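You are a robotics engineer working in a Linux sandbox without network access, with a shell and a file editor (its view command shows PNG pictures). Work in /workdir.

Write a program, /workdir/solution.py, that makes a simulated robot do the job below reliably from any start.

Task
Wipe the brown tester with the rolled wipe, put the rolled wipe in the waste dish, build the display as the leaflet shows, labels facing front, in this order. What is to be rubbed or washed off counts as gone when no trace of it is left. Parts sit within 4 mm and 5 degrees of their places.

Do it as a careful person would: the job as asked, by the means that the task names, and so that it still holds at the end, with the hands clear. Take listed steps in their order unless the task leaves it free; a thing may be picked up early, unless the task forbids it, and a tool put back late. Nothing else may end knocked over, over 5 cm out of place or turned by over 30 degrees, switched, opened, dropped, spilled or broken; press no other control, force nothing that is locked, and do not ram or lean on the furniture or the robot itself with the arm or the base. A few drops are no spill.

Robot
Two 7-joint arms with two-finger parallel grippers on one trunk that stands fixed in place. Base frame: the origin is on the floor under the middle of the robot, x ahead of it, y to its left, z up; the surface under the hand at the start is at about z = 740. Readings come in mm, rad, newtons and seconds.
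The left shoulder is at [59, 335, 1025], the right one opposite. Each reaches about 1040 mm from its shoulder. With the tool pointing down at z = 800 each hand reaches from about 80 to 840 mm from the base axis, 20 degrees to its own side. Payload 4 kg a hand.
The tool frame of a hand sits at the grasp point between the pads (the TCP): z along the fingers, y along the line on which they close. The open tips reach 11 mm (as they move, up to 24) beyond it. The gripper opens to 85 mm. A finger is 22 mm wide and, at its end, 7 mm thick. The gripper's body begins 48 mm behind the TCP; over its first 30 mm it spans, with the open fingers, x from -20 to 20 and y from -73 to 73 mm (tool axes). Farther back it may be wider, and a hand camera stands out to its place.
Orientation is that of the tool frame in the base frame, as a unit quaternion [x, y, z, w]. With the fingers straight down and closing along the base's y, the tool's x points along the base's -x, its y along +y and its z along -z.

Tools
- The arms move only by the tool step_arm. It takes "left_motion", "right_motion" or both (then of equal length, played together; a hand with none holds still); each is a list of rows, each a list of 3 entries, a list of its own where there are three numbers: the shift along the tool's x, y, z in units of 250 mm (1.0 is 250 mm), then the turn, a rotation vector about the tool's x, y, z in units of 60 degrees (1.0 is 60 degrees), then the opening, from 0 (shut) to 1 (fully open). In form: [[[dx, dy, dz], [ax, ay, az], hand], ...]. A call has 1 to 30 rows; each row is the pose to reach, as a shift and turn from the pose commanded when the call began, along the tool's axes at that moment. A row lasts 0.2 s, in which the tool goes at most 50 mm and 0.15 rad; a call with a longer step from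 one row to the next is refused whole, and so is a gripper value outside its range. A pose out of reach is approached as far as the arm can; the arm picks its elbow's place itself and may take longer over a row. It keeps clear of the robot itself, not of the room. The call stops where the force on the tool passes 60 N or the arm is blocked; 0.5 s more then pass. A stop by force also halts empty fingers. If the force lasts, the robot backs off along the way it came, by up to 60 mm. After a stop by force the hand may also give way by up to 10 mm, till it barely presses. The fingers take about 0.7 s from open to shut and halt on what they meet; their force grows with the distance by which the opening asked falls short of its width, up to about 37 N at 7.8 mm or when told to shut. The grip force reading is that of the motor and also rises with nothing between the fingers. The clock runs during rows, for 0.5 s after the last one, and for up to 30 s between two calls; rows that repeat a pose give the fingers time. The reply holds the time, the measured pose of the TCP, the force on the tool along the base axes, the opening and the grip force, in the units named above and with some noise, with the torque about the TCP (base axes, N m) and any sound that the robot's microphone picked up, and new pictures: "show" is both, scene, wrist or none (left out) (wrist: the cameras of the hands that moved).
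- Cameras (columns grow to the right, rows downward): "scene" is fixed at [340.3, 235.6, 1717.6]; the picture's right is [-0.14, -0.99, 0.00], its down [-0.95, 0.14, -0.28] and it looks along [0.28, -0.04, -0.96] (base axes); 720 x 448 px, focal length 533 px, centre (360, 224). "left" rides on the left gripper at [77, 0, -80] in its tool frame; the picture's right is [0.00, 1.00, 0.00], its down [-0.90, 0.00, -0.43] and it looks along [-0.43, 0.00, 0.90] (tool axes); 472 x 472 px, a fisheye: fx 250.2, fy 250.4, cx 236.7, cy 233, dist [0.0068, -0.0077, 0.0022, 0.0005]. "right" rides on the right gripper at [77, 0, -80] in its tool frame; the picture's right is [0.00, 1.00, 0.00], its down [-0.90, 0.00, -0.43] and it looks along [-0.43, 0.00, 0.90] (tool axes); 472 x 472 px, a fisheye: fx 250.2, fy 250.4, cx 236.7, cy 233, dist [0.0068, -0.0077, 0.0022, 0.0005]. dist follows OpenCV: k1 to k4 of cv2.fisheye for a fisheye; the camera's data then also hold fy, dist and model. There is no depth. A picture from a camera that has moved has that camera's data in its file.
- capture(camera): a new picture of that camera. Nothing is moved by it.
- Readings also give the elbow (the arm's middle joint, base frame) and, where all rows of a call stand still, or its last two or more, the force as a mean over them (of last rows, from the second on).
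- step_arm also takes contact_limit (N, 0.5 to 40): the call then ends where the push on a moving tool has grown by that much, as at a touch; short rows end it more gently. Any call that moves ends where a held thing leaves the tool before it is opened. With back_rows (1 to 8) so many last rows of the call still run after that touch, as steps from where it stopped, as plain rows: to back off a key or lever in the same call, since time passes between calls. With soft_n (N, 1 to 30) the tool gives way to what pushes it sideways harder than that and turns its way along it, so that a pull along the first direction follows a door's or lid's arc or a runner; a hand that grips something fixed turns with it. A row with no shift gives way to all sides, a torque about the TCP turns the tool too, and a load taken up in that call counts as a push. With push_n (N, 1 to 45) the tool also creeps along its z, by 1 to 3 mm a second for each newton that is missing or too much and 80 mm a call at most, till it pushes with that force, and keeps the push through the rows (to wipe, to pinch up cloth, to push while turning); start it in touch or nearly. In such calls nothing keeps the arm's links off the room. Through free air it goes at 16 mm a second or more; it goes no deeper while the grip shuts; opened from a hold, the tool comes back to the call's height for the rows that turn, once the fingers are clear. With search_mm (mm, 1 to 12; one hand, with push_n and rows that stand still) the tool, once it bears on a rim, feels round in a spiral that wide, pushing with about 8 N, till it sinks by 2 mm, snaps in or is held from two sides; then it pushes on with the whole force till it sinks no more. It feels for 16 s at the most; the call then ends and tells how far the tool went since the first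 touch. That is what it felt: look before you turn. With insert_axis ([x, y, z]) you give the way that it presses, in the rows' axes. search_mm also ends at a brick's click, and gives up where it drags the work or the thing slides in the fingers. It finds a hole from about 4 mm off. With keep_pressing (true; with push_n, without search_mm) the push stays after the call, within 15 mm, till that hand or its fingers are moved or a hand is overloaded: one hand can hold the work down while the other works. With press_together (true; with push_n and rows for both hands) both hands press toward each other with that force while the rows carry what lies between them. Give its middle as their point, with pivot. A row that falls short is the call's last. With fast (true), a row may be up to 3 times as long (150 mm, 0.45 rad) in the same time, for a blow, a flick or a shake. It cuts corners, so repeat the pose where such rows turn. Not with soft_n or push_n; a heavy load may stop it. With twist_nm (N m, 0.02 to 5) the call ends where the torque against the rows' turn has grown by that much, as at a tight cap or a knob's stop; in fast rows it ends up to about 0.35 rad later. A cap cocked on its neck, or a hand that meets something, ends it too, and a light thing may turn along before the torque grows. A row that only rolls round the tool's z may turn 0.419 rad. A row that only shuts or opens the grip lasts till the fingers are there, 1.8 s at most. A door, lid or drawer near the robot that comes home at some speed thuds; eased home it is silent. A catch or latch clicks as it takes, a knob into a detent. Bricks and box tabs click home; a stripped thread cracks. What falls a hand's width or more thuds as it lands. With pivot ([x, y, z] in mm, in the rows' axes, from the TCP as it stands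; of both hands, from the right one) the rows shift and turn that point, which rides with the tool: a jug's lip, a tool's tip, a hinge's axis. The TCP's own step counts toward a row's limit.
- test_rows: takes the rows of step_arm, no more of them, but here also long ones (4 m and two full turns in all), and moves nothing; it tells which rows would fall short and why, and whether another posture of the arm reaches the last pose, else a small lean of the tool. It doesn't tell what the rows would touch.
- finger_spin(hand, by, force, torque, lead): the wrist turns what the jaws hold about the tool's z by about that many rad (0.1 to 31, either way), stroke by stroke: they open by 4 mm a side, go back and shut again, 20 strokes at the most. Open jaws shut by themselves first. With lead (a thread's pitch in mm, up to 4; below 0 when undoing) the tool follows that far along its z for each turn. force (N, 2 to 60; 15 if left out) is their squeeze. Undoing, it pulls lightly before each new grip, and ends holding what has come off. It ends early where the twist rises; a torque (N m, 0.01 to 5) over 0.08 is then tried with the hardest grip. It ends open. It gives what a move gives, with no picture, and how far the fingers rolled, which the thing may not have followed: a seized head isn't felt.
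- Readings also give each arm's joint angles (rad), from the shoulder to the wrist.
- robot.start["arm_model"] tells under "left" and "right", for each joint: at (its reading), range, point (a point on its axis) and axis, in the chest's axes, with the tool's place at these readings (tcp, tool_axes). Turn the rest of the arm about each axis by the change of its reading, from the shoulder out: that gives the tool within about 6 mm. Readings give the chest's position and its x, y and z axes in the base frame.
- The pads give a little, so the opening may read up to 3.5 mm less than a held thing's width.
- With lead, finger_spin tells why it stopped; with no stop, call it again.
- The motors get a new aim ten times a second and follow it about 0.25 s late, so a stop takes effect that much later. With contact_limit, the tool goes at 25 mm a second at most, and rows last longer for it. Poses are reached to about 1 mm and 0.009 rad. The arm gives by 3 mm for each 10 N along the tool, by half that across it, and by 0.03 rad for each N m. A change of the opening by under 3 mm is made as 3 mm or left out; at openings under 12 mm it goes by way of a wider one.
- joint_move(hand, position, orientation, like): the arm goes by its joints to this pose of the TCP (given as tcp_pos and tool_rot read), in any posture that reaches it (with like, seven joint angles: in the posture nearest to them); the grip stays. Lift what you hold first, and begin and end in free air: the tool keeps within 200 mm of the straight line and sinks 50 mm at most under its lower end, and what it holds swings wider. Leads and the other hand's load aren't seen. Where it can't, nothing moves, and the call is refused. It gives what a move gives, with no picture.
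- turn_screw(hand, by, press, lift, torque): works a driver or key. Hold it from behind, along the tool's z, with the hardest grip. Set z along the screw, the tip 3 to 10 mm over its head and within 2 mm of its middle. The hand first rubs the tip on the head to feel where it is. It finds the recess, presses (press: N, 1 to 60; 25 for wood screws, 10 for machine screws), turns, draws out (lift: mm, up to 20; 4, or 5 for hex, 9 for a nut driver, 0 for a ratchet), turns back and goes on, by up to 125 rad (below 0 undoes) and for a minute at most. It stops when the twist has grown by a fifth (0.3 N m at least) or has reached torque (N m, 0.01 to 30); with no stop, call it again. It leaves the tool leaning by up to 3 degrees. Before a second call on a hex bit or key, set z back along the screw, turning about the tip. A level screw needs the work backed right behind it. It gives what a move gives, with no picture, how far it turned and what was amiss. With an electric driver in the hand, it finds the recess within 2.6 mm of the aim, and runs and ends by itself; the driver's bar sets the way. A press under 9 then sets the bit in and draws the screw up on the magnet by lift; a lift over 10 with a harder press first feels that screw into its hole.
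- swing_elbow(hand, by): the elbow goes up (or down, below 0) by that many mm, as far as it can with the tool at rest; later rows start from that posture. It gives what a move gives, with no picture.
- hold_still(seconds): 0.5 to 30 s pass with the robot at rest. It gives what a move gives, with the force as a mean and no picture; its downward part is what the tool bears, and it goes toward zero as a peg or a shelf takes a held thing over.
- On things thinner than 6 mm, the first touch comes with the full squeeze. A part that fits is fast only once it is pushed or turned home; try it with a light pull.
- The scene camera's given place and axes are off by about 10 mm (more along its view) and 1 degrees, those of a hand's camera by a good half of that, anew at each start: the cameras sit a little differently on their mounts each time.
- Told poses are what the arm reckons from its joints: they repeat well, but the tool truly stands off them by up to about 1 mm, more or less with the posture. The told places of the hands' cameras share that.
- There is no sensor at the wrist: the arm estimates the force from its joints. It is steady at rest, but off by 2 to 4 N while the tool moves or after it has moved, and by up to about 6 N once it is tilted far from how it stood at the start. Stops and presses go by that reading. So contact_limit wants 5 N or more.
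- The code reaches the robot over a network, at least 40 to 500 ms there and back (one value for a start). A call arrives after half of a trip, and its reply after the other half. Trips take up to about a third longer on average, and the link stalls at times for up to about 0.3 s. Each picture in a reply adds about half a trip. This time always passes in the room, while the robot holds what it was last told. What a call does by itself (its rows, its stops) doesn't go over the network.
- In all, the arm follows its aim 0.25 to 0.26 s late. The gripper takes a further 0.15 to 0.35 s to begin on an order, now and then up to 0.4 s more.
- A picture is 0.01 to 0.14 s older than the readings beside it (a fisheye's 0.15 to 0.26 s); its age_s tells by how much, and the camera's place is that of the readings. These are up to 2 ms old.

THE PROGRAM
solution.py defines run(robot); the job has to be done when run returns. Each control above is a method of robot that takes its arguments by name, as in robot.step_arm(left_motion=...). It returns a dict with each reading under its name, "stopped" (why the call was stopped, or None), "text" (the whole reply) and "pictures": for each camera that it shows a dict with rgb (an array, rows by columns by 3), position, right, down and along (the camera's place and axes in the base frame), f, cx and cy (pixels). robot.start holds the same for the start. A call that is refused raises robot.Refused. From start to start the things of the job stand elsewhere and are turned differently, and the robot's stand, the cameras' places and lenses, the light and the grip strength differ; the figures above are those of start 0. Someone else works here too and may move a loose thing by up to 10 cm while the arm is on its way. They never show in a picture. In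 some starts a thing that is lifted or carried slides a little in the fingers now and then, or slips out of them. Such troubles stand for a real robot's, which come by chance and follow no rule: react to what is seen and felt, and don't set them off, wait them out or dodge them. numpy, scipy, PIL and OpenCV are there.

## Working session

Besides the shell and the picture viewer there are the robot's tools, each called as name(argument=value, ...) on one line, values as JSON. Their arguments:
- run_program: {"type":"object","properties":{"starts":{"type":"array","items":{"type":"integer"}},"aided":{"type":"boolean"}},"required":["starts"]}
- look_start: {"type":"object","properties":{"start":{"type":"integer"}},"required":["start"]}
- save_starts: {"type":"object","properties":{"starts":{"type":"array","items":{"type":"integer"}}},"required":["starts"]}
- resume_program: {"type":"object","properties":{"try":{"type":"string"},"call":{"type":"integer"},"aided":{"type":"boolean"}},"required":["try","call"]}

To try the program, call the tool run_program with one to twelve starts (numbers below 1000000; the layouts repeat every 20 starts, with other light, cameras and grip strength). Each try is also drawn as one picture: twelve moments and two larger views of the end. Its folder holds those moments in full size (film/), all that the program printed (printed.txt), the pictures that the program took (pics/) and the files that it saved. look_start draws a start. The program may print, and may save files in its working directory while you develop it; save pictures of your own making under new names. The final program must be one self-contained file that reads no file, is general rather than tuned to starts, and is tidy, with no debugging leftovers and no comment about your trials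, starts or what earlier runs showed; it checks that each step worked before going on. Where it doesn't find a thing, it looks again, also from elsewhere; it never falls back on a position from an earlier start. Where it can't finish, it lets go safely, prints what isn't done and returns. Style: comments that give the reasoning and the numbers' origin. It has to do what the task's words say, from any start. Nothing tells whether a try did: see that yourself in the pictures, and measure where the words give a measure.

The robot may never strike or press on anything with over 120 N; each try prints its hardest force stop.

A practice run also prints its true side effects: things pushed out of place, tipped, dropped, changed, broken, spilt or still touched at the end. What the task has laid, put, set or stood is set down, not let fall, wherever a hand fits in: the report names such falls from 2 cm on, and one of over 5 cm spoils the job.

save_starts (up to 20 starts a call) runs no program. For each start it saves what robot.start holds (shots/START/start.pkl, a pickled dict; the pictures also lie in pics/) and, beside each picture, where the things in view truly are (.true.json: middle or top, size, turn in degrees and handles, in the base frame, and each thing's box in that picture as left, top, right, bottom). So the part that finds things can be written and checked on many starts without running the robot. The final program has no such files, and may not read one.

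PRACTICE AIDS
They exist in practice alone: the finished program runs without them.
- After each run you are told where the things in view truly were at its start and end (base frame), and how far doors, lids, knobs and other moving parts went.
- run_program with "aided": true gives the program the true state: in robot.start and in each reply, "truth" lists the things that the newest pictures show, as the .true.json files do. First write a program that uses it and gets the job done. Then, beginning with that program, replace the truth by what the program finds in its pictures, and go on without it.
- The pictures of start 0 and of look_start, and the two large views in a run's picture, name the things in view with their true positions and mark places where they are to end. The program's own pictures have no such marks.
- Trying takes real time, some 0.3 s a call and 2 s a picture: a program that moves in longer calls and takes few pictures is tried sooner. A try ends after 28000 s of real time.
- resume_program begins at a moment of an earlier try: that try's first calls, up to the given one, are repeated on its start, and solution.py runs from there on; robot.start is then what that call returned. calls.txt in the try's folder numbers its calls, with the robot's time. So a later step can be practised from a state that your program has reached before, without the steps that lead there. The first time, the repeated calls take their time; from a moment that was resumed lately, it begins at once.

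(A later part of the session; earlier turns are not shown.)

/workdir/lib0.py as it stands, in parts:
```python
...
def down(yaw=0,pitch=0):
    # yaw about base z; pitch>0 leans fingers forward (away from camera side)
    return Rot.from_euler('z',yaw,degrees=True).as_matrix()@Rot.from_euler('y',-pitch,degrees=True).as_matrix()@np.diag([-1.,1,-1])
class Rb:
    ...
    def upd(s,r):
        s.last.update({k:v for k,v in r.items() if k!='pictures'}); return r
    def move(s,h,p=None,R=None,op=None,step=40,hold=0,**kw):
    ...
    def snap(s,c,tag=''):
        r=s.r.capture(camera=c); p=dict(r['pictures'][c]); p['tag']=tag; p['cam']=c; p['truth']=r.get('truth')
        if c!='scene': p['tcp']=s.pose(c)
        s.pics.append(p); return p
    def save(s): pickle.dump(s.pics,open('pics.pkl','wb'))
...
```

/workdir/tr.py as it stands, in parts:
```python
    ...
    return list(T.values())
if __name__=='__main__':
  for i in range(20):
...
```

run_program(starts=[0], aided=true)

```text
start 0: the program ran to its end; ended at 82 s after 43 calls; force stops 0; side effects: none; picture: runs/003_start0/film.png
truly, at the start (base frame, mm): rolled wipe middle [497.0, -156.0, 757.0], its own corners [[496.0, -103.0, 764.0], [491.0, -123.0, 762.0], [506.0, -126.0, 749.0], [508.0, -101.0, 752.0]], 11% lying open; brown tester middle [528.0, -33.0, 801.0], turned 179.0 degrees; display dish top [591.0, 452.0, 752.0], turned -66.0 degrees; side cheek middle [696.0, 582.0, 810.0], turned -66.0 degrees; side cheek middle [689.0, 480.0, 810.0], turned -66.0 degrees; header card middle [757.0, 559.0, 805.0], turned -66.0 degrees; front rail middle [628.0, 502.0, 764.0], turned -66.0 degrees; pink tester middle [681.0, -176.0, 816.0], turned 52.0 degrees; teal tester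 middle [688.0, -17.0, 816.0], turned -78.0 degrees; orange tester middle [668.0, -102.0, 816.0], turned -85.0 degrees; grey tester middle [572.0, -178.0, 801.0], turned 122.0 degrees; brown tester's flip lid middle [528.0, -32.0, 858.0], turned to -0.0 degrees (shut 0.0, open 150.0); grey tester's flip lid middle [573.0, -177.0, 858.0], turned to -0.0 degrees (shut 0.0, open 150.0); orange tester's flip lid middle [667.0, -102.0, 887.0], turned to -0.0 degrees (shut 0.0, open 150.0); display base middle [625.0, 170.0, 763.0], turned -90.0 degrees; pink tester's flip lid middle [682.0, -177.0, 887.0], turned to -0.0 degrees (shut 0.0, open 150.0)
truly, at the end (base frame, mm): rolled wipe middle [497.0, -156.0, 757.0], its own corners [[496.0, -103.0, 764.0], [491.0, -123.0, 762.0], [506.0, -126.0, 749.0], [508.0, -101.0, 752.0]], 11% lying open; brown tester middle [528.0, -33.0, 801.0], turned 179.0 degrees; display dish top [591.0, 452.0, 752.0], turned -66.0 degrees; side cheek middle [696.0, 582.0, 810.0], turned -66.0 degrees; side cheek middle [689.0, 480.0, 810.0], turned -66.0 degrees; header card middle [757.0, 559.0, 805.0], turned -66.0 degrees; front rail middle [628.0, 502.0, 764.0], turned -66.0 degrees; pink tester middle [681.0, -176.0, 816.0], turned 52.0 degrees; teal tester middle [688.0, -17.0, 816.0], turned -78.0 degrees; orange tester middle [668.0, -102.0, 816.0], turned -85.0 degrees; grey tester middle [572.0, -178.0, 801.0], turned 122.0 degrees; waste dish middle [591.0, 452.0, 762.0], turned -66.0 degrees; parts board middle [661.0, 517.0, 751.0], turned -66.0 degrees; grey tester's flip lid middle [573.0, -177.0, 858.0], turned to -0.0 degrees (shut 0.0, open 150.0); pink tester's flip lid middle [682.0, -177.0, 887.0], turned to -0.0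 degrees (shut 0.0, open 150.0)
truly, parts that move: brown tester's flip lid turns from 0 (shut) to 150 (open) degrees: -0 at the start, -0 to -0 on the way, -0 at the end; grey tester's flip lid turns from 0 (shut) to 150 (open) degrees: -0 at the start, -0 to -0 on the way, -0 at the end; orange tester's flip lid turns from 0 (shut) to 150 (open) degrees: -0 at the start, -0 to -0 on the way, -0 at the end; pink tester's flip lid turns from 0 (shut) to 150 (open) degrees: -0 at the start, -0 to -0 on the way, -0 at the end; teal tester's flip lid turns from 0 (shut) to 150 (open) degrees: -0 at the start, -0 to -0 on the way, -0 at the end
ft_tcp_pos', 'left_tool_rot', 'left_ft_force', 'left_torque', 'left_opening', 'left_grip_force', 'left_joint angles', 'left_elbow', 'right_tcp_pos', 'right_tool_rot', 'right_ft_force', 'right_torque', 'right_opening', 'right_grip_force', 'right_joint angles', 'right_elbow', 'chest position', 'chest axes', 'truth', 'pictures', 'arm_model'])
time: 8.0
left_tcp_pos: [759.8, 149.7, 998.7]
left_tool_rot: [-0.001, 0.94, 0.0, 0.34]
left_ft_force: [-0.3, -1.0, -1.9]
left_mean force: [0.26, -1.25, -1.2]
left_torque: [-0.11, -0.22, -0.04]
left_opening: 85.2
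left_grip_force: 0.0
left_joint angles: [0.211, 0.642, -0.234, 1.36, 0.696, 0.585, 2.309]
left_elbow: [307.0, 283.0, 1362.0]
right_tcp_pos: [400.5, -350.4, 1050.1]
right_tool_rot: [0.0, 1.0, 0.0, 0.001]
right_ft_force: [2.6, 1.6, -2.1]
right_mean force: [2.68, 1.58, -2.17]
right_torque: [-0.35, 0.41, -0.07]
right_opening: 85.2
right_grip_force: 0.0
right_joint angles: [-0.829, 0.164, -0.887, 1.731, 0.133, 1.306, 3.058]
right_elbow: [97.9, -381.9, 1440.9]
left joints allow a turn about the tool's z of: [0.873, -6.283]
chest position: [-0.1, -0.0, 1024.7]
chest axes: [[1.0, 0.0, 0.0], [0.0, 1.0, 0.0], [0.0, 0.0, 1.0]]
off left [-10.5   0.6  11.2] time: 19.9
left_tcp_pos: [648.7, 170.6, 896.1]
left_tool_rot: [-0.003, 0.984, 0.0, -0.177]
left_ft_force: [-1.8, 0.1, 0.1]
left_torque: [0.12, -0.02, -0.13]
left_opening: 85.2
left_grip_force: 0.0
left_joint angles: [0.211, 1.281, -0.154, 0.166, 0.056, 2.042, 2.871]
left_elbow: [455.0, 250.9, 1146.0
off left [ -58.3 -111.8    2.6] time: 39.5
left_tcp_pos: [662.3, 421.8, 997.5]
left_tool_rot: [-0.107, 0.988, -0.023, -0.11]
left_ft_force: [1.3, -2.1, -0.1]
left_torque: [0.32, 0.31, -0.32]
left_opening: 85.2
left_grip_force: 0.1
left_joint angles: [-0.187, 1.098, -0.176, 0.218, 0.12, 2.051, 3.06]
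left_elbow: [425.8, 405.0, 1218.
off right [-41.8   0.5  16.8] time: 53.3
left_tcp_pos: [499.9, 500.0, 1050.1]
left_tool_rot: [0.0, 1.0, 0.0, 0.003]
left_ft_force: [-1.0, -1.4, 0.2]
left_torque: [0.12, -0.12, -0.27]
left_opening: 85.2
left_grip_force: 0.0
left_joint angles: [-0.974, 0.611, -1.107, 1.326, 0.539, 1.513, 3.063]
left_elbow: [186.1, 531.1, 1373.1]
r
off right [-4.5 -1.  22.6] time: 67.0
left_tcp_pos: [499.9, 499.9, 1050.2]
left_tool_rot: [0.0, 1.0, -0.001, 0.003]
left_ft_force: [0.6, -0.1, 0.2]
left_torque: [0.1, 0.26, -0.19]
left_opening: 85.2
left_grip_force: 0.0
left_joint angles: [-0.974, 0.611, -1.107, 1.326, 0.539, 1.515, 3.063]
left_elbow: [186.1, 531.1, 1373.1]
r
```

```bash
cd /workdir; ls runs/003_start0 runs/003_start0/pics | head -60; cat runs/003_start0/calls.txt | head -10; cat > mos.py <<'E'
import sys,cv2,glob,numpy as np
# mos.py out cols scale files...   (hand pictures are turned upright)
def mos(ims,cols,out,scale=1):
    h=max(i.shape[0] for i in ims); w=max(i.shape[1] for i in ims)
    ims=[cv2.copyMakeBorder(i,0,h-i.shape[0],0,w-i.shape[1],0) for i in ims]
    while len(ims)%cols: ims.append(np.zeros_like(ims[0]))
    M=np.vstack([np.hstack(ims[i:i+cols]) for i in range(0,len(ims),cols)])
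    if scale!=1: M=cv2.resize(M,None,fx=scale,fy=scale,interpolation=cv2.INTER_CUBIC if scale>1 else cv2.INTER_AREA)
    cv2.imwrite(out,M)
if __name__=='__main__':
    ims=[]
    for f in sys.argv[4:]:
        im=cv2.imread(f)
        if im.shape[0]==472: im=im[::-1,::-1].copy()
        cv2.putText(im,f.split('/')[-1][:-4],(2,14),0,.5,(0,255,255),1); ims.append(im)
    mos(ims,int(sys.argv[2]),sys.argv[1],float(sys.argv[3]))
E
```

```text
runs/003_start0:
calls.txt
film
film.png
pics
pics.pkl
printed.txt
solution.py

runs/003_start0/pics:
000_left.json
000_left.png
000_right.json
000_right.png
000_scene.json
000_scene.png
005_left.json
005_left.png
007_left.json
007_left.png
010_left.json
010_left.png
014_left.json
014_left.png
016_left.json
016_left.png
019_left.json
019_left.png
021_left.json
021_left.png
024_left.json
024_left.png
028_left.json
028_left.png
030_left.json
030_left.png
033_left.json
033_left.png
038_right.json
038_right.png
041_right.json
041_right.png
043_right.json
043_right.png
047_right.json
047_right.png
051_right.json
051_right.png
055_scene.json
055_scene.png
1 2.4 s step_arm
2 4.9 s step_arm
3 8.0 s step_arm
4 8.4 s capture
5 10.5 s step_arm
6 10.9 s capture
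7 13.5 s step_arm
8 13.9 s capture
9 17.0 s step_arm
10 19.9 s step_arm
```

```bash
cd /workdir; P=runs/003_start0/pics; python mos.py v/a.png 2 2 $P/007_left.png $P/010_left.png;  python mos.py v/b.png 2 1.7 $P/016_left.png $P/019_left.png $P/021_left.png $P/024_left.png; python mos.py v/c.png 2 1.7 $P/030_left.png $P/033_left.png $P/041_right.png $P/047_right.png
```

```text
(no output)
```

View /workdir/v/a.png

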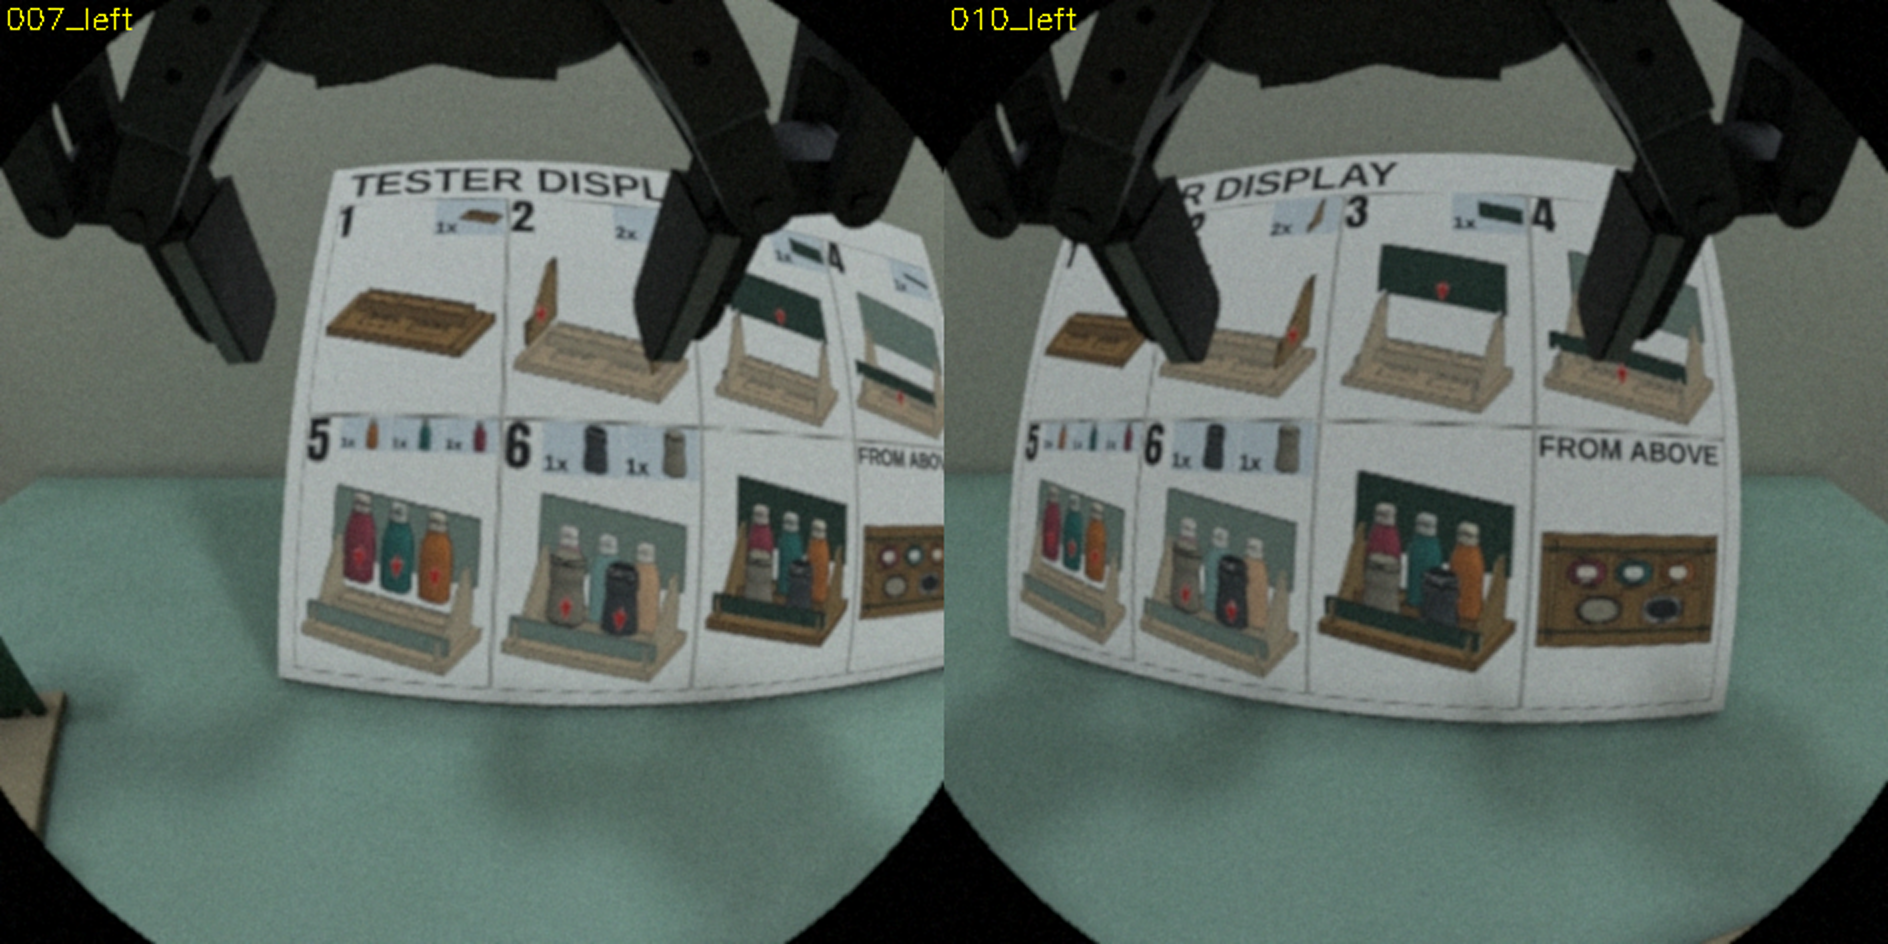

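View /workdir/v/b.png

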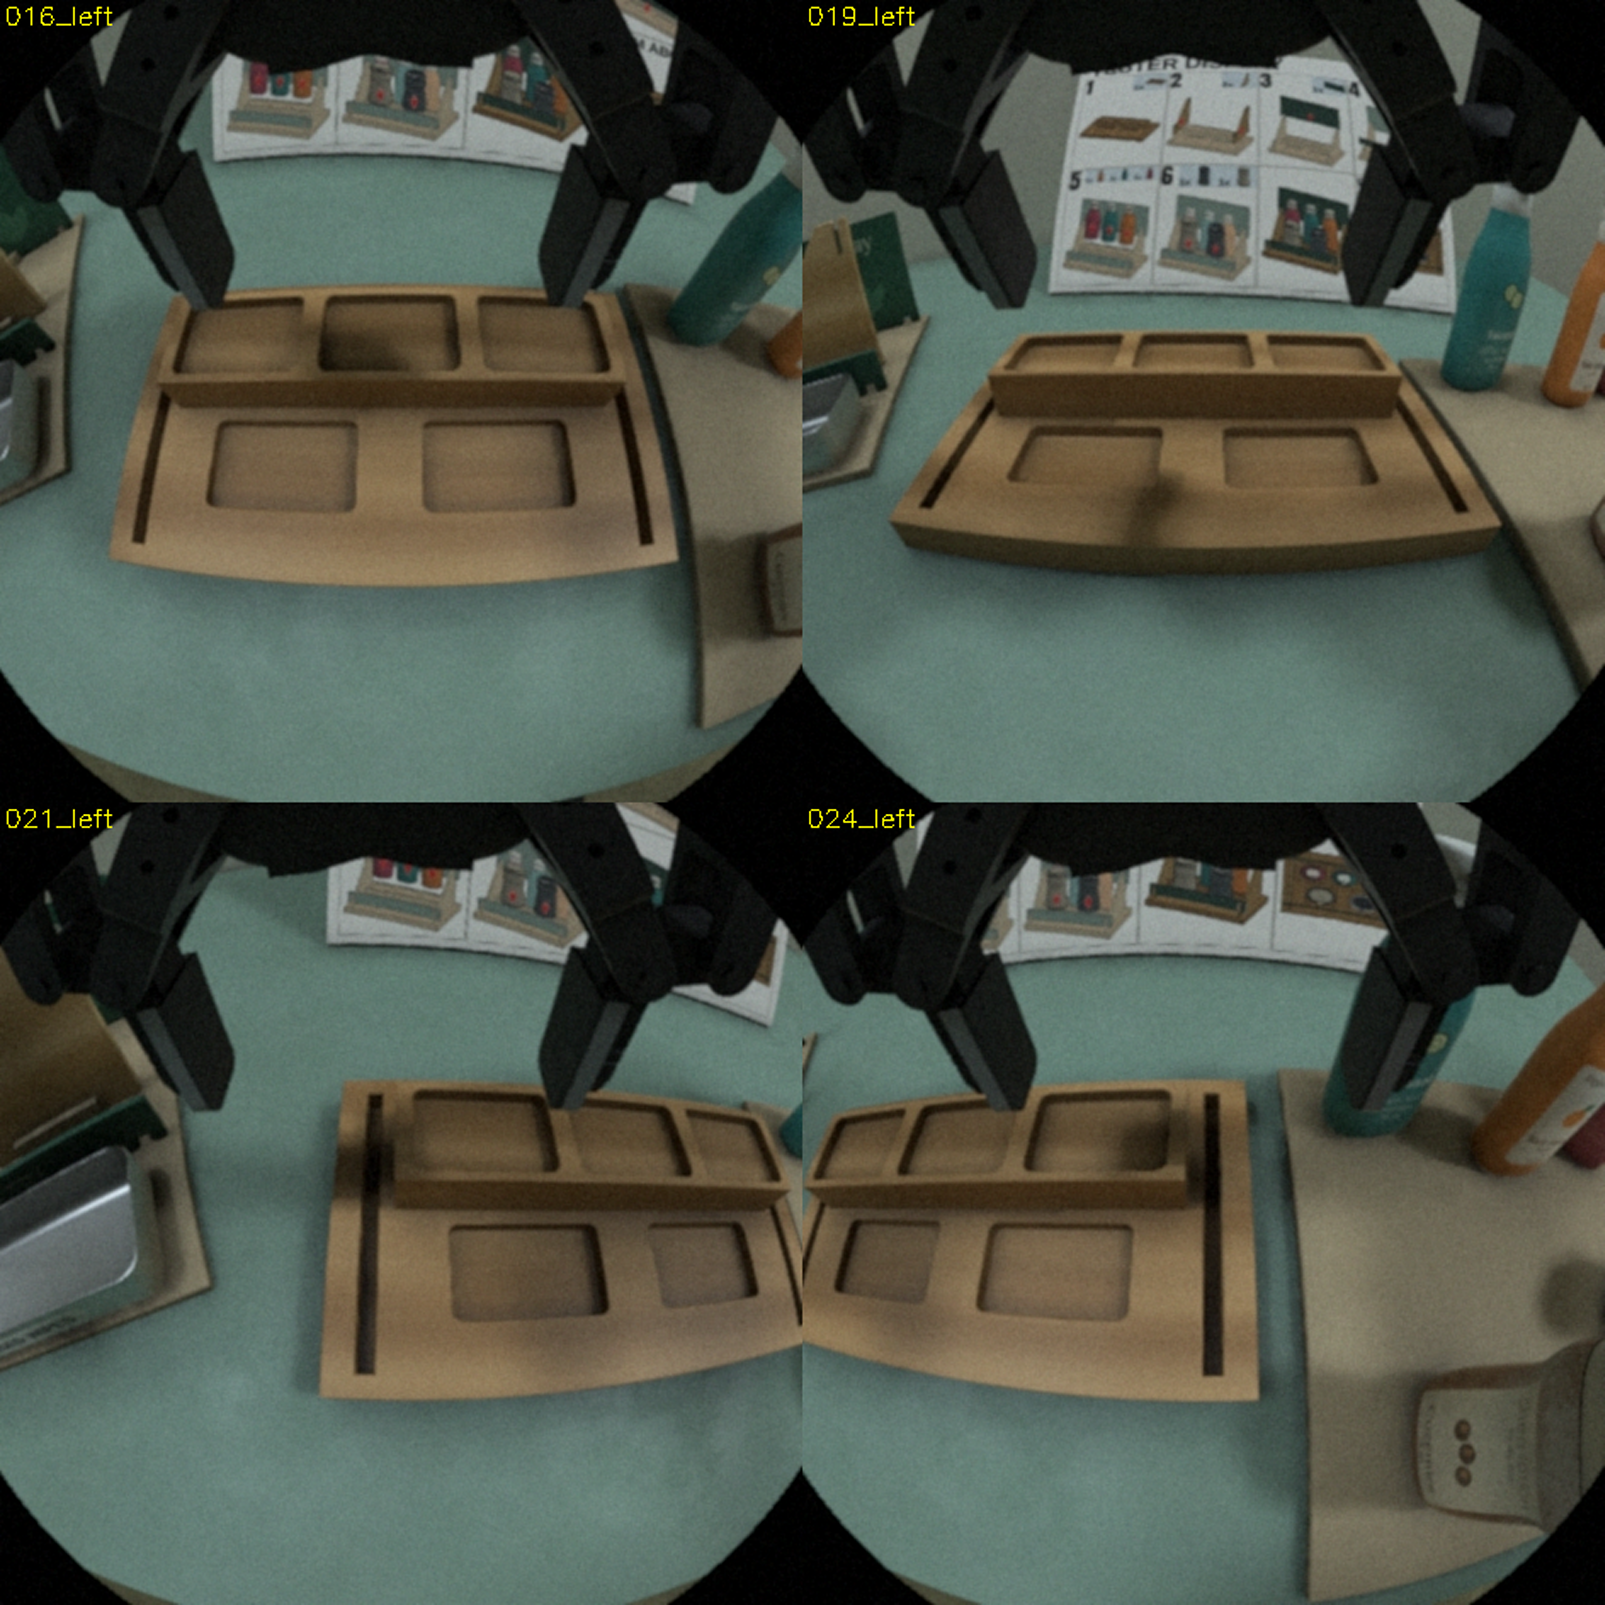

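View /workdir/v/c.png

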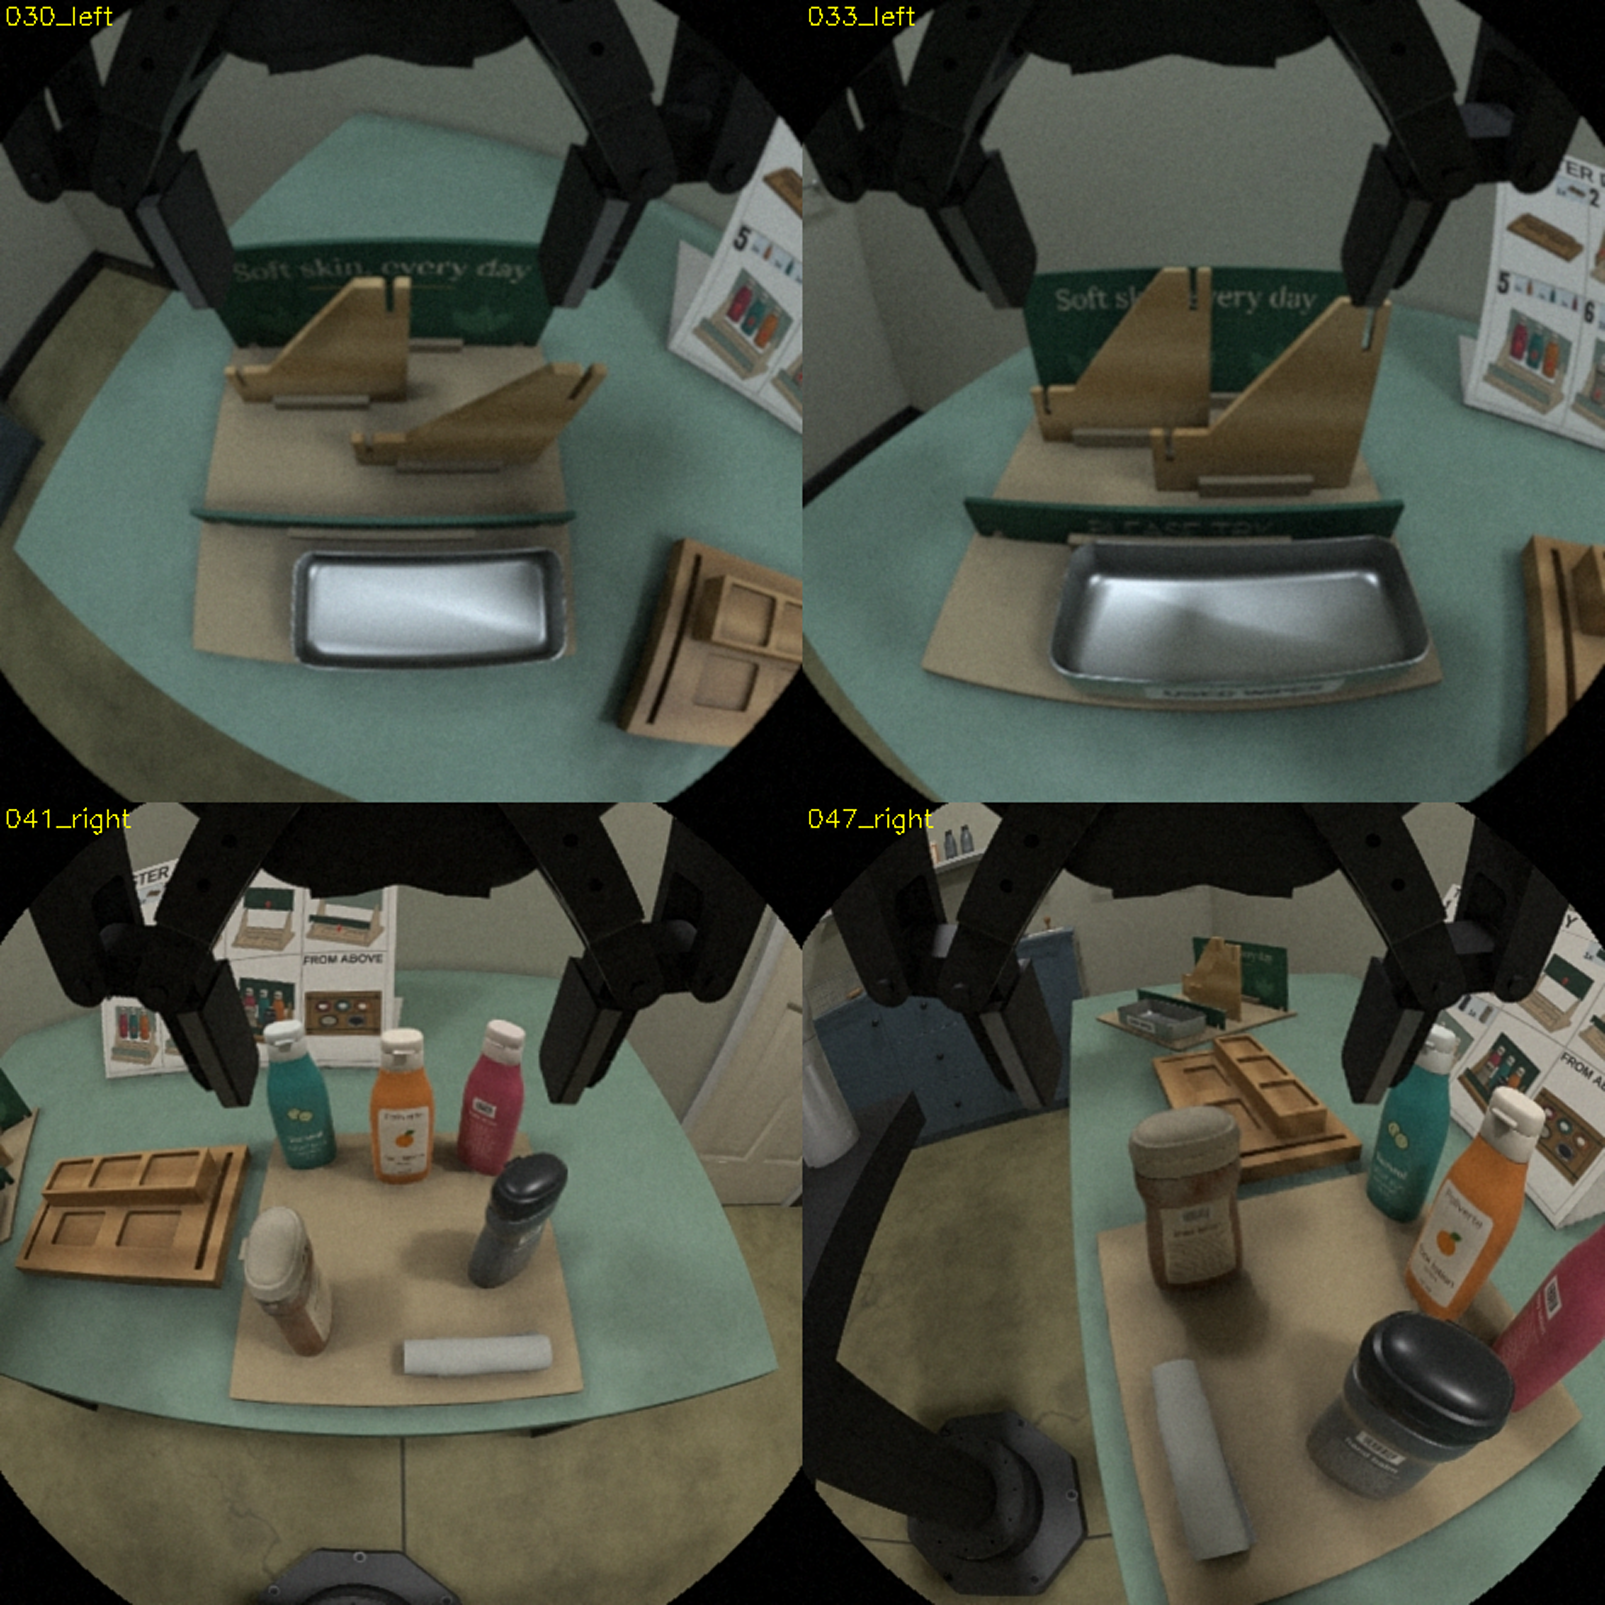

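```bash
cd /workdir; cat > crop.py <<'E'
import sys,cv2,numpy as np
from mos import mos
# crop.py out cols scale half  file:x:y ...  (x,y in upright picture)
ims=[];h=int(sys.argv[4])
for a in sys.argv[5:]:
    f,x,y=a.split(':');x=int(x);y=int(y)
    im=cv2.imread(f)
    if im.shape[0]==472: im=im[::-1,::-1]
    im=cv2.copyMakeBorder(np.ascontiguousarray(im),h,h,h,h,0)[y:y+2*h,x:x+2*h]
    ims.append(np.clip(im*1.4,0,255).astype(np.uint8))
mos(ims,int(sys.argv[2]),sys.argv[1],float(sys.argv[3]))
E
P=runs/003_start0/pics; python crop.py v/a.png 3 3 90 $P/043_right.png:236:236 $P/047_right.png:236:236 $P/051_right.png:236:236
```

```text
(no output)
```

View /workdir/v/a.png

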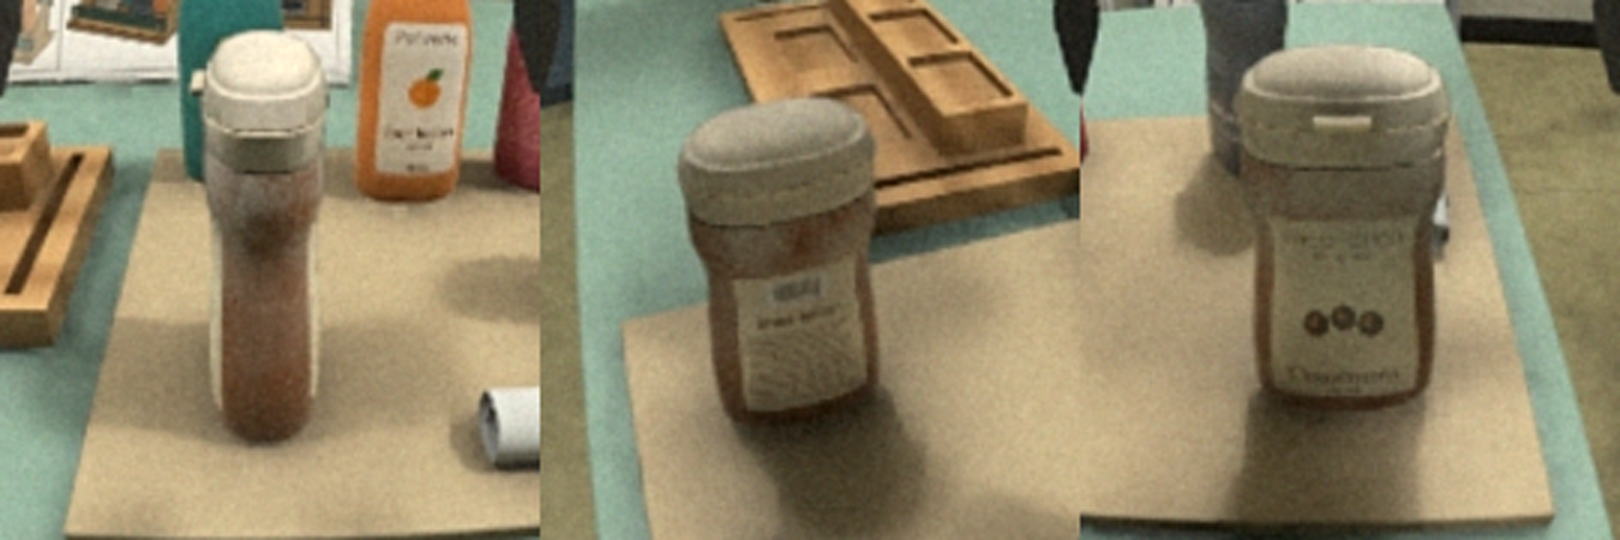

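```bash
cd /workdir; cat > kin.py <<'E'
import numpy as np
from scipy.spatial.transform import Rotation as Rot
def rodr(v):
    t=np.linalg.norm(v)
    if t<1e-12: return np.eye(3)
    k=np.asarray(v)/t; K=np.array([[0,-k[2],k[1]],[k[2],0,-k[0]],[-k[1],k[0],0]])
    return np.eye(3)+np.sin(t)*K+(1-np.cos(t))*K@K
class Kin:
    def __init__(s,start,h):
        m=start['arm_model'][h]; c=np.array(start['chest position']); A=np.array(start['chest axes']).T
        s.q0=np.array(m['at']); s.lim=np.array(m['range']); s.pt=np.array(m['point'])@A.T+c; s.ax=np.array(m['axis'])@A.T
        s.ax/=np.linalg.norm(s.ax,axis=1)[:,None]
        s.tcp=A@np.array(m['tcp'])+c; s.R=Rot.from_matrix(A@np.array(m['tool_axes']).T).as_matrix(); s.h=h
    def fk(s,q):
        R=np.eye(3); t=np.zeros(3); P=[];A=[]
        for i in range(7):
            p=R@s.pt[i]+t; a=R@s.ax[i]; P.append(p);A.append(a)
            Ri=rodr(a*(q[i]-s.q0[i])); R=Ri@R; t=Ri@(t-p)+p
        return R@s.tcp+t,R@s.R,np.array(P),np.array(A)
    def ik(s,p,R,q,it=80,bias=None):
        q=np.array(q,float)
        for k in range(it):
            p0,R0,P,A=s.fk(q); e=np.r_[(p-p0)/300,Rot.from_matrix(R@R0.T).as_rotvec()]
            J=np.vstack([np.cross(A,p0-P).T/300,A.T])
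            Ji=J.T@np.linalg.inv(J@J.T+1e-3*np.eye(6)); dq=Ji@e
            if bias is not None and k<it-15: dq+=(np.eye(7)-Ji@J)@(bias-q)*.2
            dq*=min(1,.3/(np.abs(dq).max()+1e-9)); q=np.clip(q+dq,s.lim[:,0]+.03,s.lim[:,1]-.03)
        return q,np.linalg.norm(e)*300
E
python - <<'E'
import pickle,numpy as np
from kin import *; from lib0 import down
np.set_printoptions(precision=2,suppress=True)
s=pickle.load(open('shots/0/start.pkl','rb'))
for h in('left','right'):
    k=Kin(s,h); p,R,P,A=k.fk(np.zeros(7)); print(h,p,R,P,A,sep='\n')
k=Kin(s,'left')
for yaw in (180,150,120):
  for pitch in (-70,-50):
    q,e=k.ik(np.array([528,-33,775.]),down(yaw,pitch),[0,.5,0,1.6,0,.5,0]); print(yaw,pitch,q,e,k.fk(q)[2][[3,5]].ravel())
E
```

```text
left
[  59.73  328.6  2069.3 ]
[[-1.  0. -0.]
 [-0. -1.  0.]
 [-0.  0.  1.]]
[[  59.77  330.02  896.3 ]
 [  59.78  335.42 1024.7 ]
 [  59.75  341.75 1235.09]
 [  59.73  335.42 1445.41]
 [  59.7   329.09 1653.83]
 [  59.64  328.91 1759.8 ]
 [  59.68  328.67 1927.3 ]]
[[ 0.  0. -1.]
 [-0.  1.  0.]
 [-0. -0.  1.]
 [-0.  1. -0.]
 [-0.  0.  1.]
 [-0.  1. -0.]
 [-0.  0.  1.]]
right
[  60.01 -328.64 2069.36]
[[-1.  0.  0.]
 [-0. -1. -0.]
 [ 0. -0.  1.]]
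[[  60.03 -329.98  896.3 ]
 [  60.08 -335.31 1024.7 ]
 [  60.03 -341.76 1235.02]
 [  60.02 -335.38 1445.46]
 [  60.06 -329.03 1653.97]
 [  60.07 -328.82 1759.86]
 [  60.03 -328.65 1927.26]]
[[ 0.  0.  1.]
 [-0.  1.  0.]
 [-0. -0. -1.]
 [-0.  1.  0.]
 [-0.  0. -1.]
 [-0.  1.  0.]
 [-0.  0. -1.]]
180 -70 [ 1.61  1.31  0.71  1.95 -1.2  -0.57 -0.27] 3.9900318708925766e-13 [  48.91  -77.54 1128.81  237.22  -32.69  881.02]
180 -50 [ 1.56  1.13  0.86  1.93 -0.55 -0.11 -0.69] 4.937343285171833e-13 [  73.07  -52.35 1199.9   291.07  -32.75  974.14]
150 -70 [ 0.71  1.19 -0.09  2.22 -0.24 -1.5   0.03] 4.673601357156668e-13 [ 359.95   80.92 1182.41  276.33  112.69  880.95]
150 -50 [ 0.8   0.9   0.08  2.15 -0.19 -0.77 -0.06] 6.090654943776389e-13 [ 291.92   96.66 1286.77  322.91   85.79  974.04]
120 -70 [-0.14  1.32 -0.61  2.11  0.63 -0.94  0.65] 3.8360473964017116e-13 [ 462.13  392.51 1130.81  382.85  219.04  880.81]
120 -50 [ 0.01  1.03 -0.59  2.05  0.27 -0.5   0.6 ] 2.8929261371200157e-13 [ 419.1   333.91 1243.62  409.72  172.51  973.91]
```

```bash
cd /workdir; cat >> lib0.py <<'E'
    def jm(s,h,p,R,seed=None,sol=None):
        k=Kin(START[0],h); q0=np.array(s.last[h+'_joint angles']); best=None
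        sg=1 if h=='left' else -1
        for q7 in (-2,0,2):
            sd=np.array(seed if seed is not None else [0,.5,0,1.5,0,.8,q7]); 
            q,e=k.ik(np.array(p,float),R,sd)
            c=e*10+np.abs(q-q0).sum()*.1+np.maximum(np.abs(q[[0,2,4,6]])-2.2,0).sum()*3
            if best is None or c<best[0]: best=(c,q,e)
        print('jm',h,best[1].round(2),round(best[2],1))
        r=s.upd(s.r.joint_move(hand=h,position=[float(v) for v in p],orientation=[float(v) for v in Rot.from_matrix(R).as_quat()],like=[float(v) for v in best[1]]))
        print('  ->',r[h+'_joint angles'],r['stopped']); return r
    def grip(s,h,mm):
        r=s.move(h,op=mm,hold=2); print('grip',h,r[h+'_opening'],r[h+'_grip_force']); return r
START=[]
E
cat kin.py lib0.py > solution.py; cat >> solution.py <<'E'
def run(robot):
    START.append(robot.start); b=Rb(robot)
    b.move('right',[528,-33,960],down(90)); b.move('right',[528,-33,838],step=20); b.grip('right',0)
    b.move('right',[528,-33,960],step=20); b.move('right',[500,-20,1040],down(0))
    b.jm('left',[500,130,975],down(90,-90))
    b.snap('left'); b.snap('scene')
    b.move('left',[500,-15,970],down(90,-90),step=20); b.snap('left'); b.grip('left',0)
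    b.grip('right',85); b.move('right',[500,-20,1120],step=20); b.snap('left')
    b.snap('right')
    b.move('right',[450,-150,1120]); 
    # close views: the left hand turns the bottle in front of the right camera
    b.move('right',[440,-130,1000],down(90,40)); b.snap('right');b.snap('scene')
    b.save()
E
```

```text
(no output)
```

run_program(starts=[0])

```text
start 0: the program ran to its end; ended at 37 s after 19 calls; force stops 0; side effects: display brown is still touched; picture: runs/004_start0/film.png
truly, at the start (base frame, mm): rolled wipe middle [497.0, -156.0, 757.0], its own corners [[496.0, -103.0, 764.0], [491.0, -123.0, 762.0], [506.0, -126.0, 749.0], [508.0, -101.0, 752.0]], 11% lying open; brown tester middle [528.0, -33.0, 801.0], turned 179.0 degrees; display dish top [591.0, 452.0, 752.0], turned -66.0 degrees; side cheek middle [696.0, 582.0, 810.0], turned -66.0 degrees; side cheek middle [689.0, 480.0, 810.0], turned -66.0 degrees; header card middle [757.0, 559.0, 805.0], turned -66.0 degrees; front rail middle [628.0, 502.0, 764.0], turned -66.0 degrees; pink tester middle [681.0, -176.0, 816.0], turned 52.0 degrees; teal tester middle [688.0, -17.0, 816.0], turned -78.0 degrees; orange tester middle [668.0, -102.0, 816.0], turned -85.0 degrees; grey tester middle [572.0, -178.0, 801.0], turned 122.0 degrees; brown tester's flip lid middle [528.0, -32.0, 858.0], turned to -0.0 degrees (shut 0.0, open 150.0); grey tester's flip lid middle [573.0, -177.0, 858.0], turned to -0.0 degrees (shut 0.0, open 150.0); orange tester's flip lid middle [667.0, -102.0, 887.0], turned to -0.0 degrees (shut 0.0, open 150.0); display base middle [625.0, 170.0, 763.0], turned -90.0 degrees; pink tester's flip lid middle [682.0, -177.0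, 887.0], turned to -0.0 degrees (shut 0.0, open 150.0)
truly, at the end (base frame, mm): rolled wipe middle [497.0, -156.0, 757.0], its own corners [[496.0, -103.0, 764.0], [491.0, -123.0, 762.0], [506.0, -126.0, 749.0], [508.0, -101.0, 752.0]], 11% lying open; brown tester middle [499.0, -20.0, 1002.0], turned 101.0 degrees; display dish top [591.0, 452.0, 752.0], turned -66.0 degrees; side cheek middle [696.0, 582.0, 810.0], turned -66.0 degrees; side cheek middle [689.0, 480.0, 810.0], turned -66.0 degrees; header card middle [757.0, 559.0, 805.0], turned -66.0 degrees; front rail middle [628.0, 502.0, 764.0], turned -66.0 degrees; pink tester middle [681.0, -176.0, 816.0], turned 52.0 degrees; teal tester middle [688.0, -17.0, 816.0], turned -78.0 degrees; orange tester middle [668.0, -102.0, 816.0], turned -85.0 degrees; grey tester middle [572.0, -178.0, 801.0], turned 122.0 degrees; brown tester's flip lid middle [499.0, -20.0, 1059.0], turned to -0.0 degrees (shut 0.0, open 150.0); grey tester's flip lid middle [573.0, -177.0, 858.0], turned to -0.0 degrees (shut 0.0, open 150.0); teal tester's flip lid middle [687.0, -17.0, 887.0], turned to -0.0 degrees (shut 0.0, open 150.0); orange tester's flip lid middle [667.0, -102.0, 887.0], turned to -0.0 degrees (shut 0.0, open 150.0); pink tester's flip lid middle [682.0, -177.0, 887.0], turned to -0.0 degrees (shut 0.0, open 150.0)
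truly, parts that move: brown tester's flip lid turns from 0 (shut) to 150 (open) degrees: -0 at the start, -0 to -0 on the way, -0 at the end; grey tester's flip lid turns from 0 (shut) to 150 (open) degrees: -0 at the start, -0 to -0 on the way, -0 at the end; orange tester's flip lid turns from 0 (shut) to 150 (open) degrees: -0 at the start, -0 to -0 on the way, -0 at the end; pink tester's flip lid turns from 0 (shut) to 150 (open) degrees: -0 at the start, -0 to -0 on the way, -0 at the end; teal tester's flip lid turns from 0 (shut) to 150 (open) degrees: -0 at the start, -0 to -0 on the way, -0 at the end
off right [-13.7 -15.2  21.5] time: 3.3
left_tcp_pos: [479.1, 256.3, 1011.6]
left_tool_rot: [0.0, 1.0, 0.0, 0.0]
left_ft_force: [-0.9, -0.9, 0.1]
left_torque: [-0.01, -0.13, -0.1]
left_opening: 85.2
left_grip_force: 0.0
left_joint angles: [-0.188, 0.358, -0.503, 1.583, 0.178, 1.248, 2.796]
left_elbow: [200.9, 363.2, 1420.0]
righ
grip right 53.5 36.3
off right [ -2.5   0.2 -18.1] time: 10.5
left_tcp_pos: [479.1, 256.3, 1011.5]
left_tool_rot: [0.0, 1.0, 0.0, 0.0]
left_ft_force: [-0.9, -0.8, 0.2]
left_torque: [-0.01, -0.12, -0.1]
left_opening: 85.2
left_grip_force: 0.0
left_joint angles: [-0.188, 0.358, -0.503, 1.583, 0.178, 1.248, 2.796]
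left_elbow: [200.9, 363.2, 1420.0]
rig
jm left [-0.93  1.53 -1.31  1.8  -0.28  0.74  1.96] 0.0
  -> [-0.932, 1.531, -1.318, 1.801, -0.269, 0.74, 1.953] None
grip left 37.2 36.8
grip right 85.2 0.1
```

```bash
cd /workdir; P=runs/004_start0/pics; ls $P/*.png; python mos.py v/a.png 3 1 $(ls $P/*.png | grep -v 000_ | grep -v scene) $(ls $P/*scene.png | tail -1)
```

```text
runs/004_start0/pics/000_left.png
runs/004_start0/pics/000_right.png
runs/004_start0/pics/000_scene.png
runs/004_start0/pics/009_left.png
runs/004_start0/pics/010_scene.png
runs/004_start0/pics/012_left.png
runs/004_start0/pics/017_left.png
runs/004_start0/pics/018_right.png
runs/004_start0/pics/022_right.png
runs/004_start0/pics/023_scene.png
```

View /workdir/v/a.png

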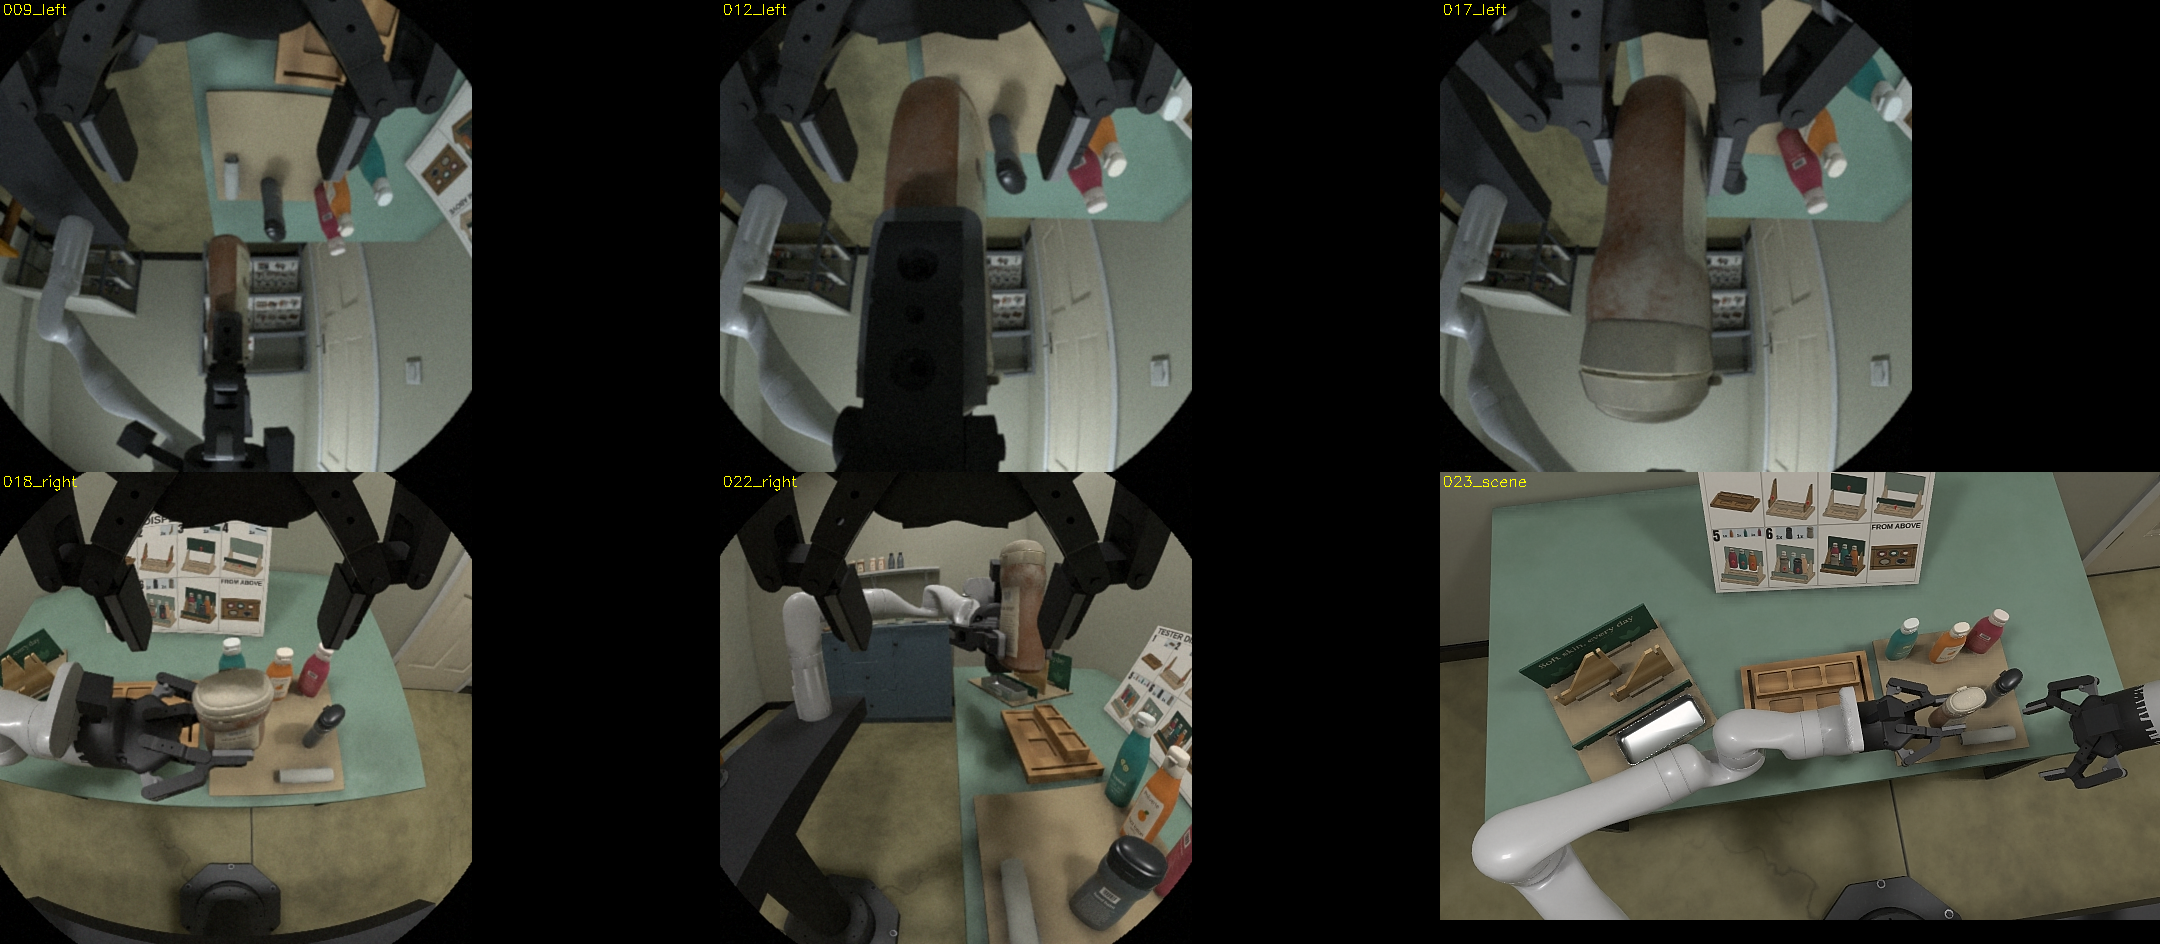

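```bash
cd /workdir; P=runs/004_start0/pics; python - <<'E'
import cv2,numpy as np
a=cv2.imread('runs/004_start0/pics/017_left.png')[40:410,180:340]
b=cv2.imread('runs/004_start0/pics/018_right.png')[::-1,::-1][180:303,170:293]
c=cv2.imread('runs/004_start0/pics/022_right.png')[::-1,::-1][55:215,255:345]
f=lambda i:cv2.resize(np.clip(i*1.5,0,255).astype(np.uint8),(int(i.shape[1]*800/i.shape[0]),800),interpolation=cv2.INTER_CUBIC)
cv2.imwrite('v/a.png',np.hstack([f(a),f(b),f(c)]))
E
cat runs/004_start0/calls.txt | tr '\n' ';'
```

```text
1 3.3 s step_arm;2 5.9 s step_arm;3 8.2 s step_arm;4 10.5 s step_arm;5 13.5 s step_arm;6 17.7 s joint_move;7 18.1 s capture;8 18.8 s capture;9 21.5 s step_arm;10 21.9 s capture;11 24.5 s step_arm;12 26.6 s step_arm;13 28.3 s step_arm;14 28.8 s capture;15 29.4 s capture;16 31.5 s step_arm;17 35.4 s step_arm;18 35.8 s capture;19 36.4 s capture;
```

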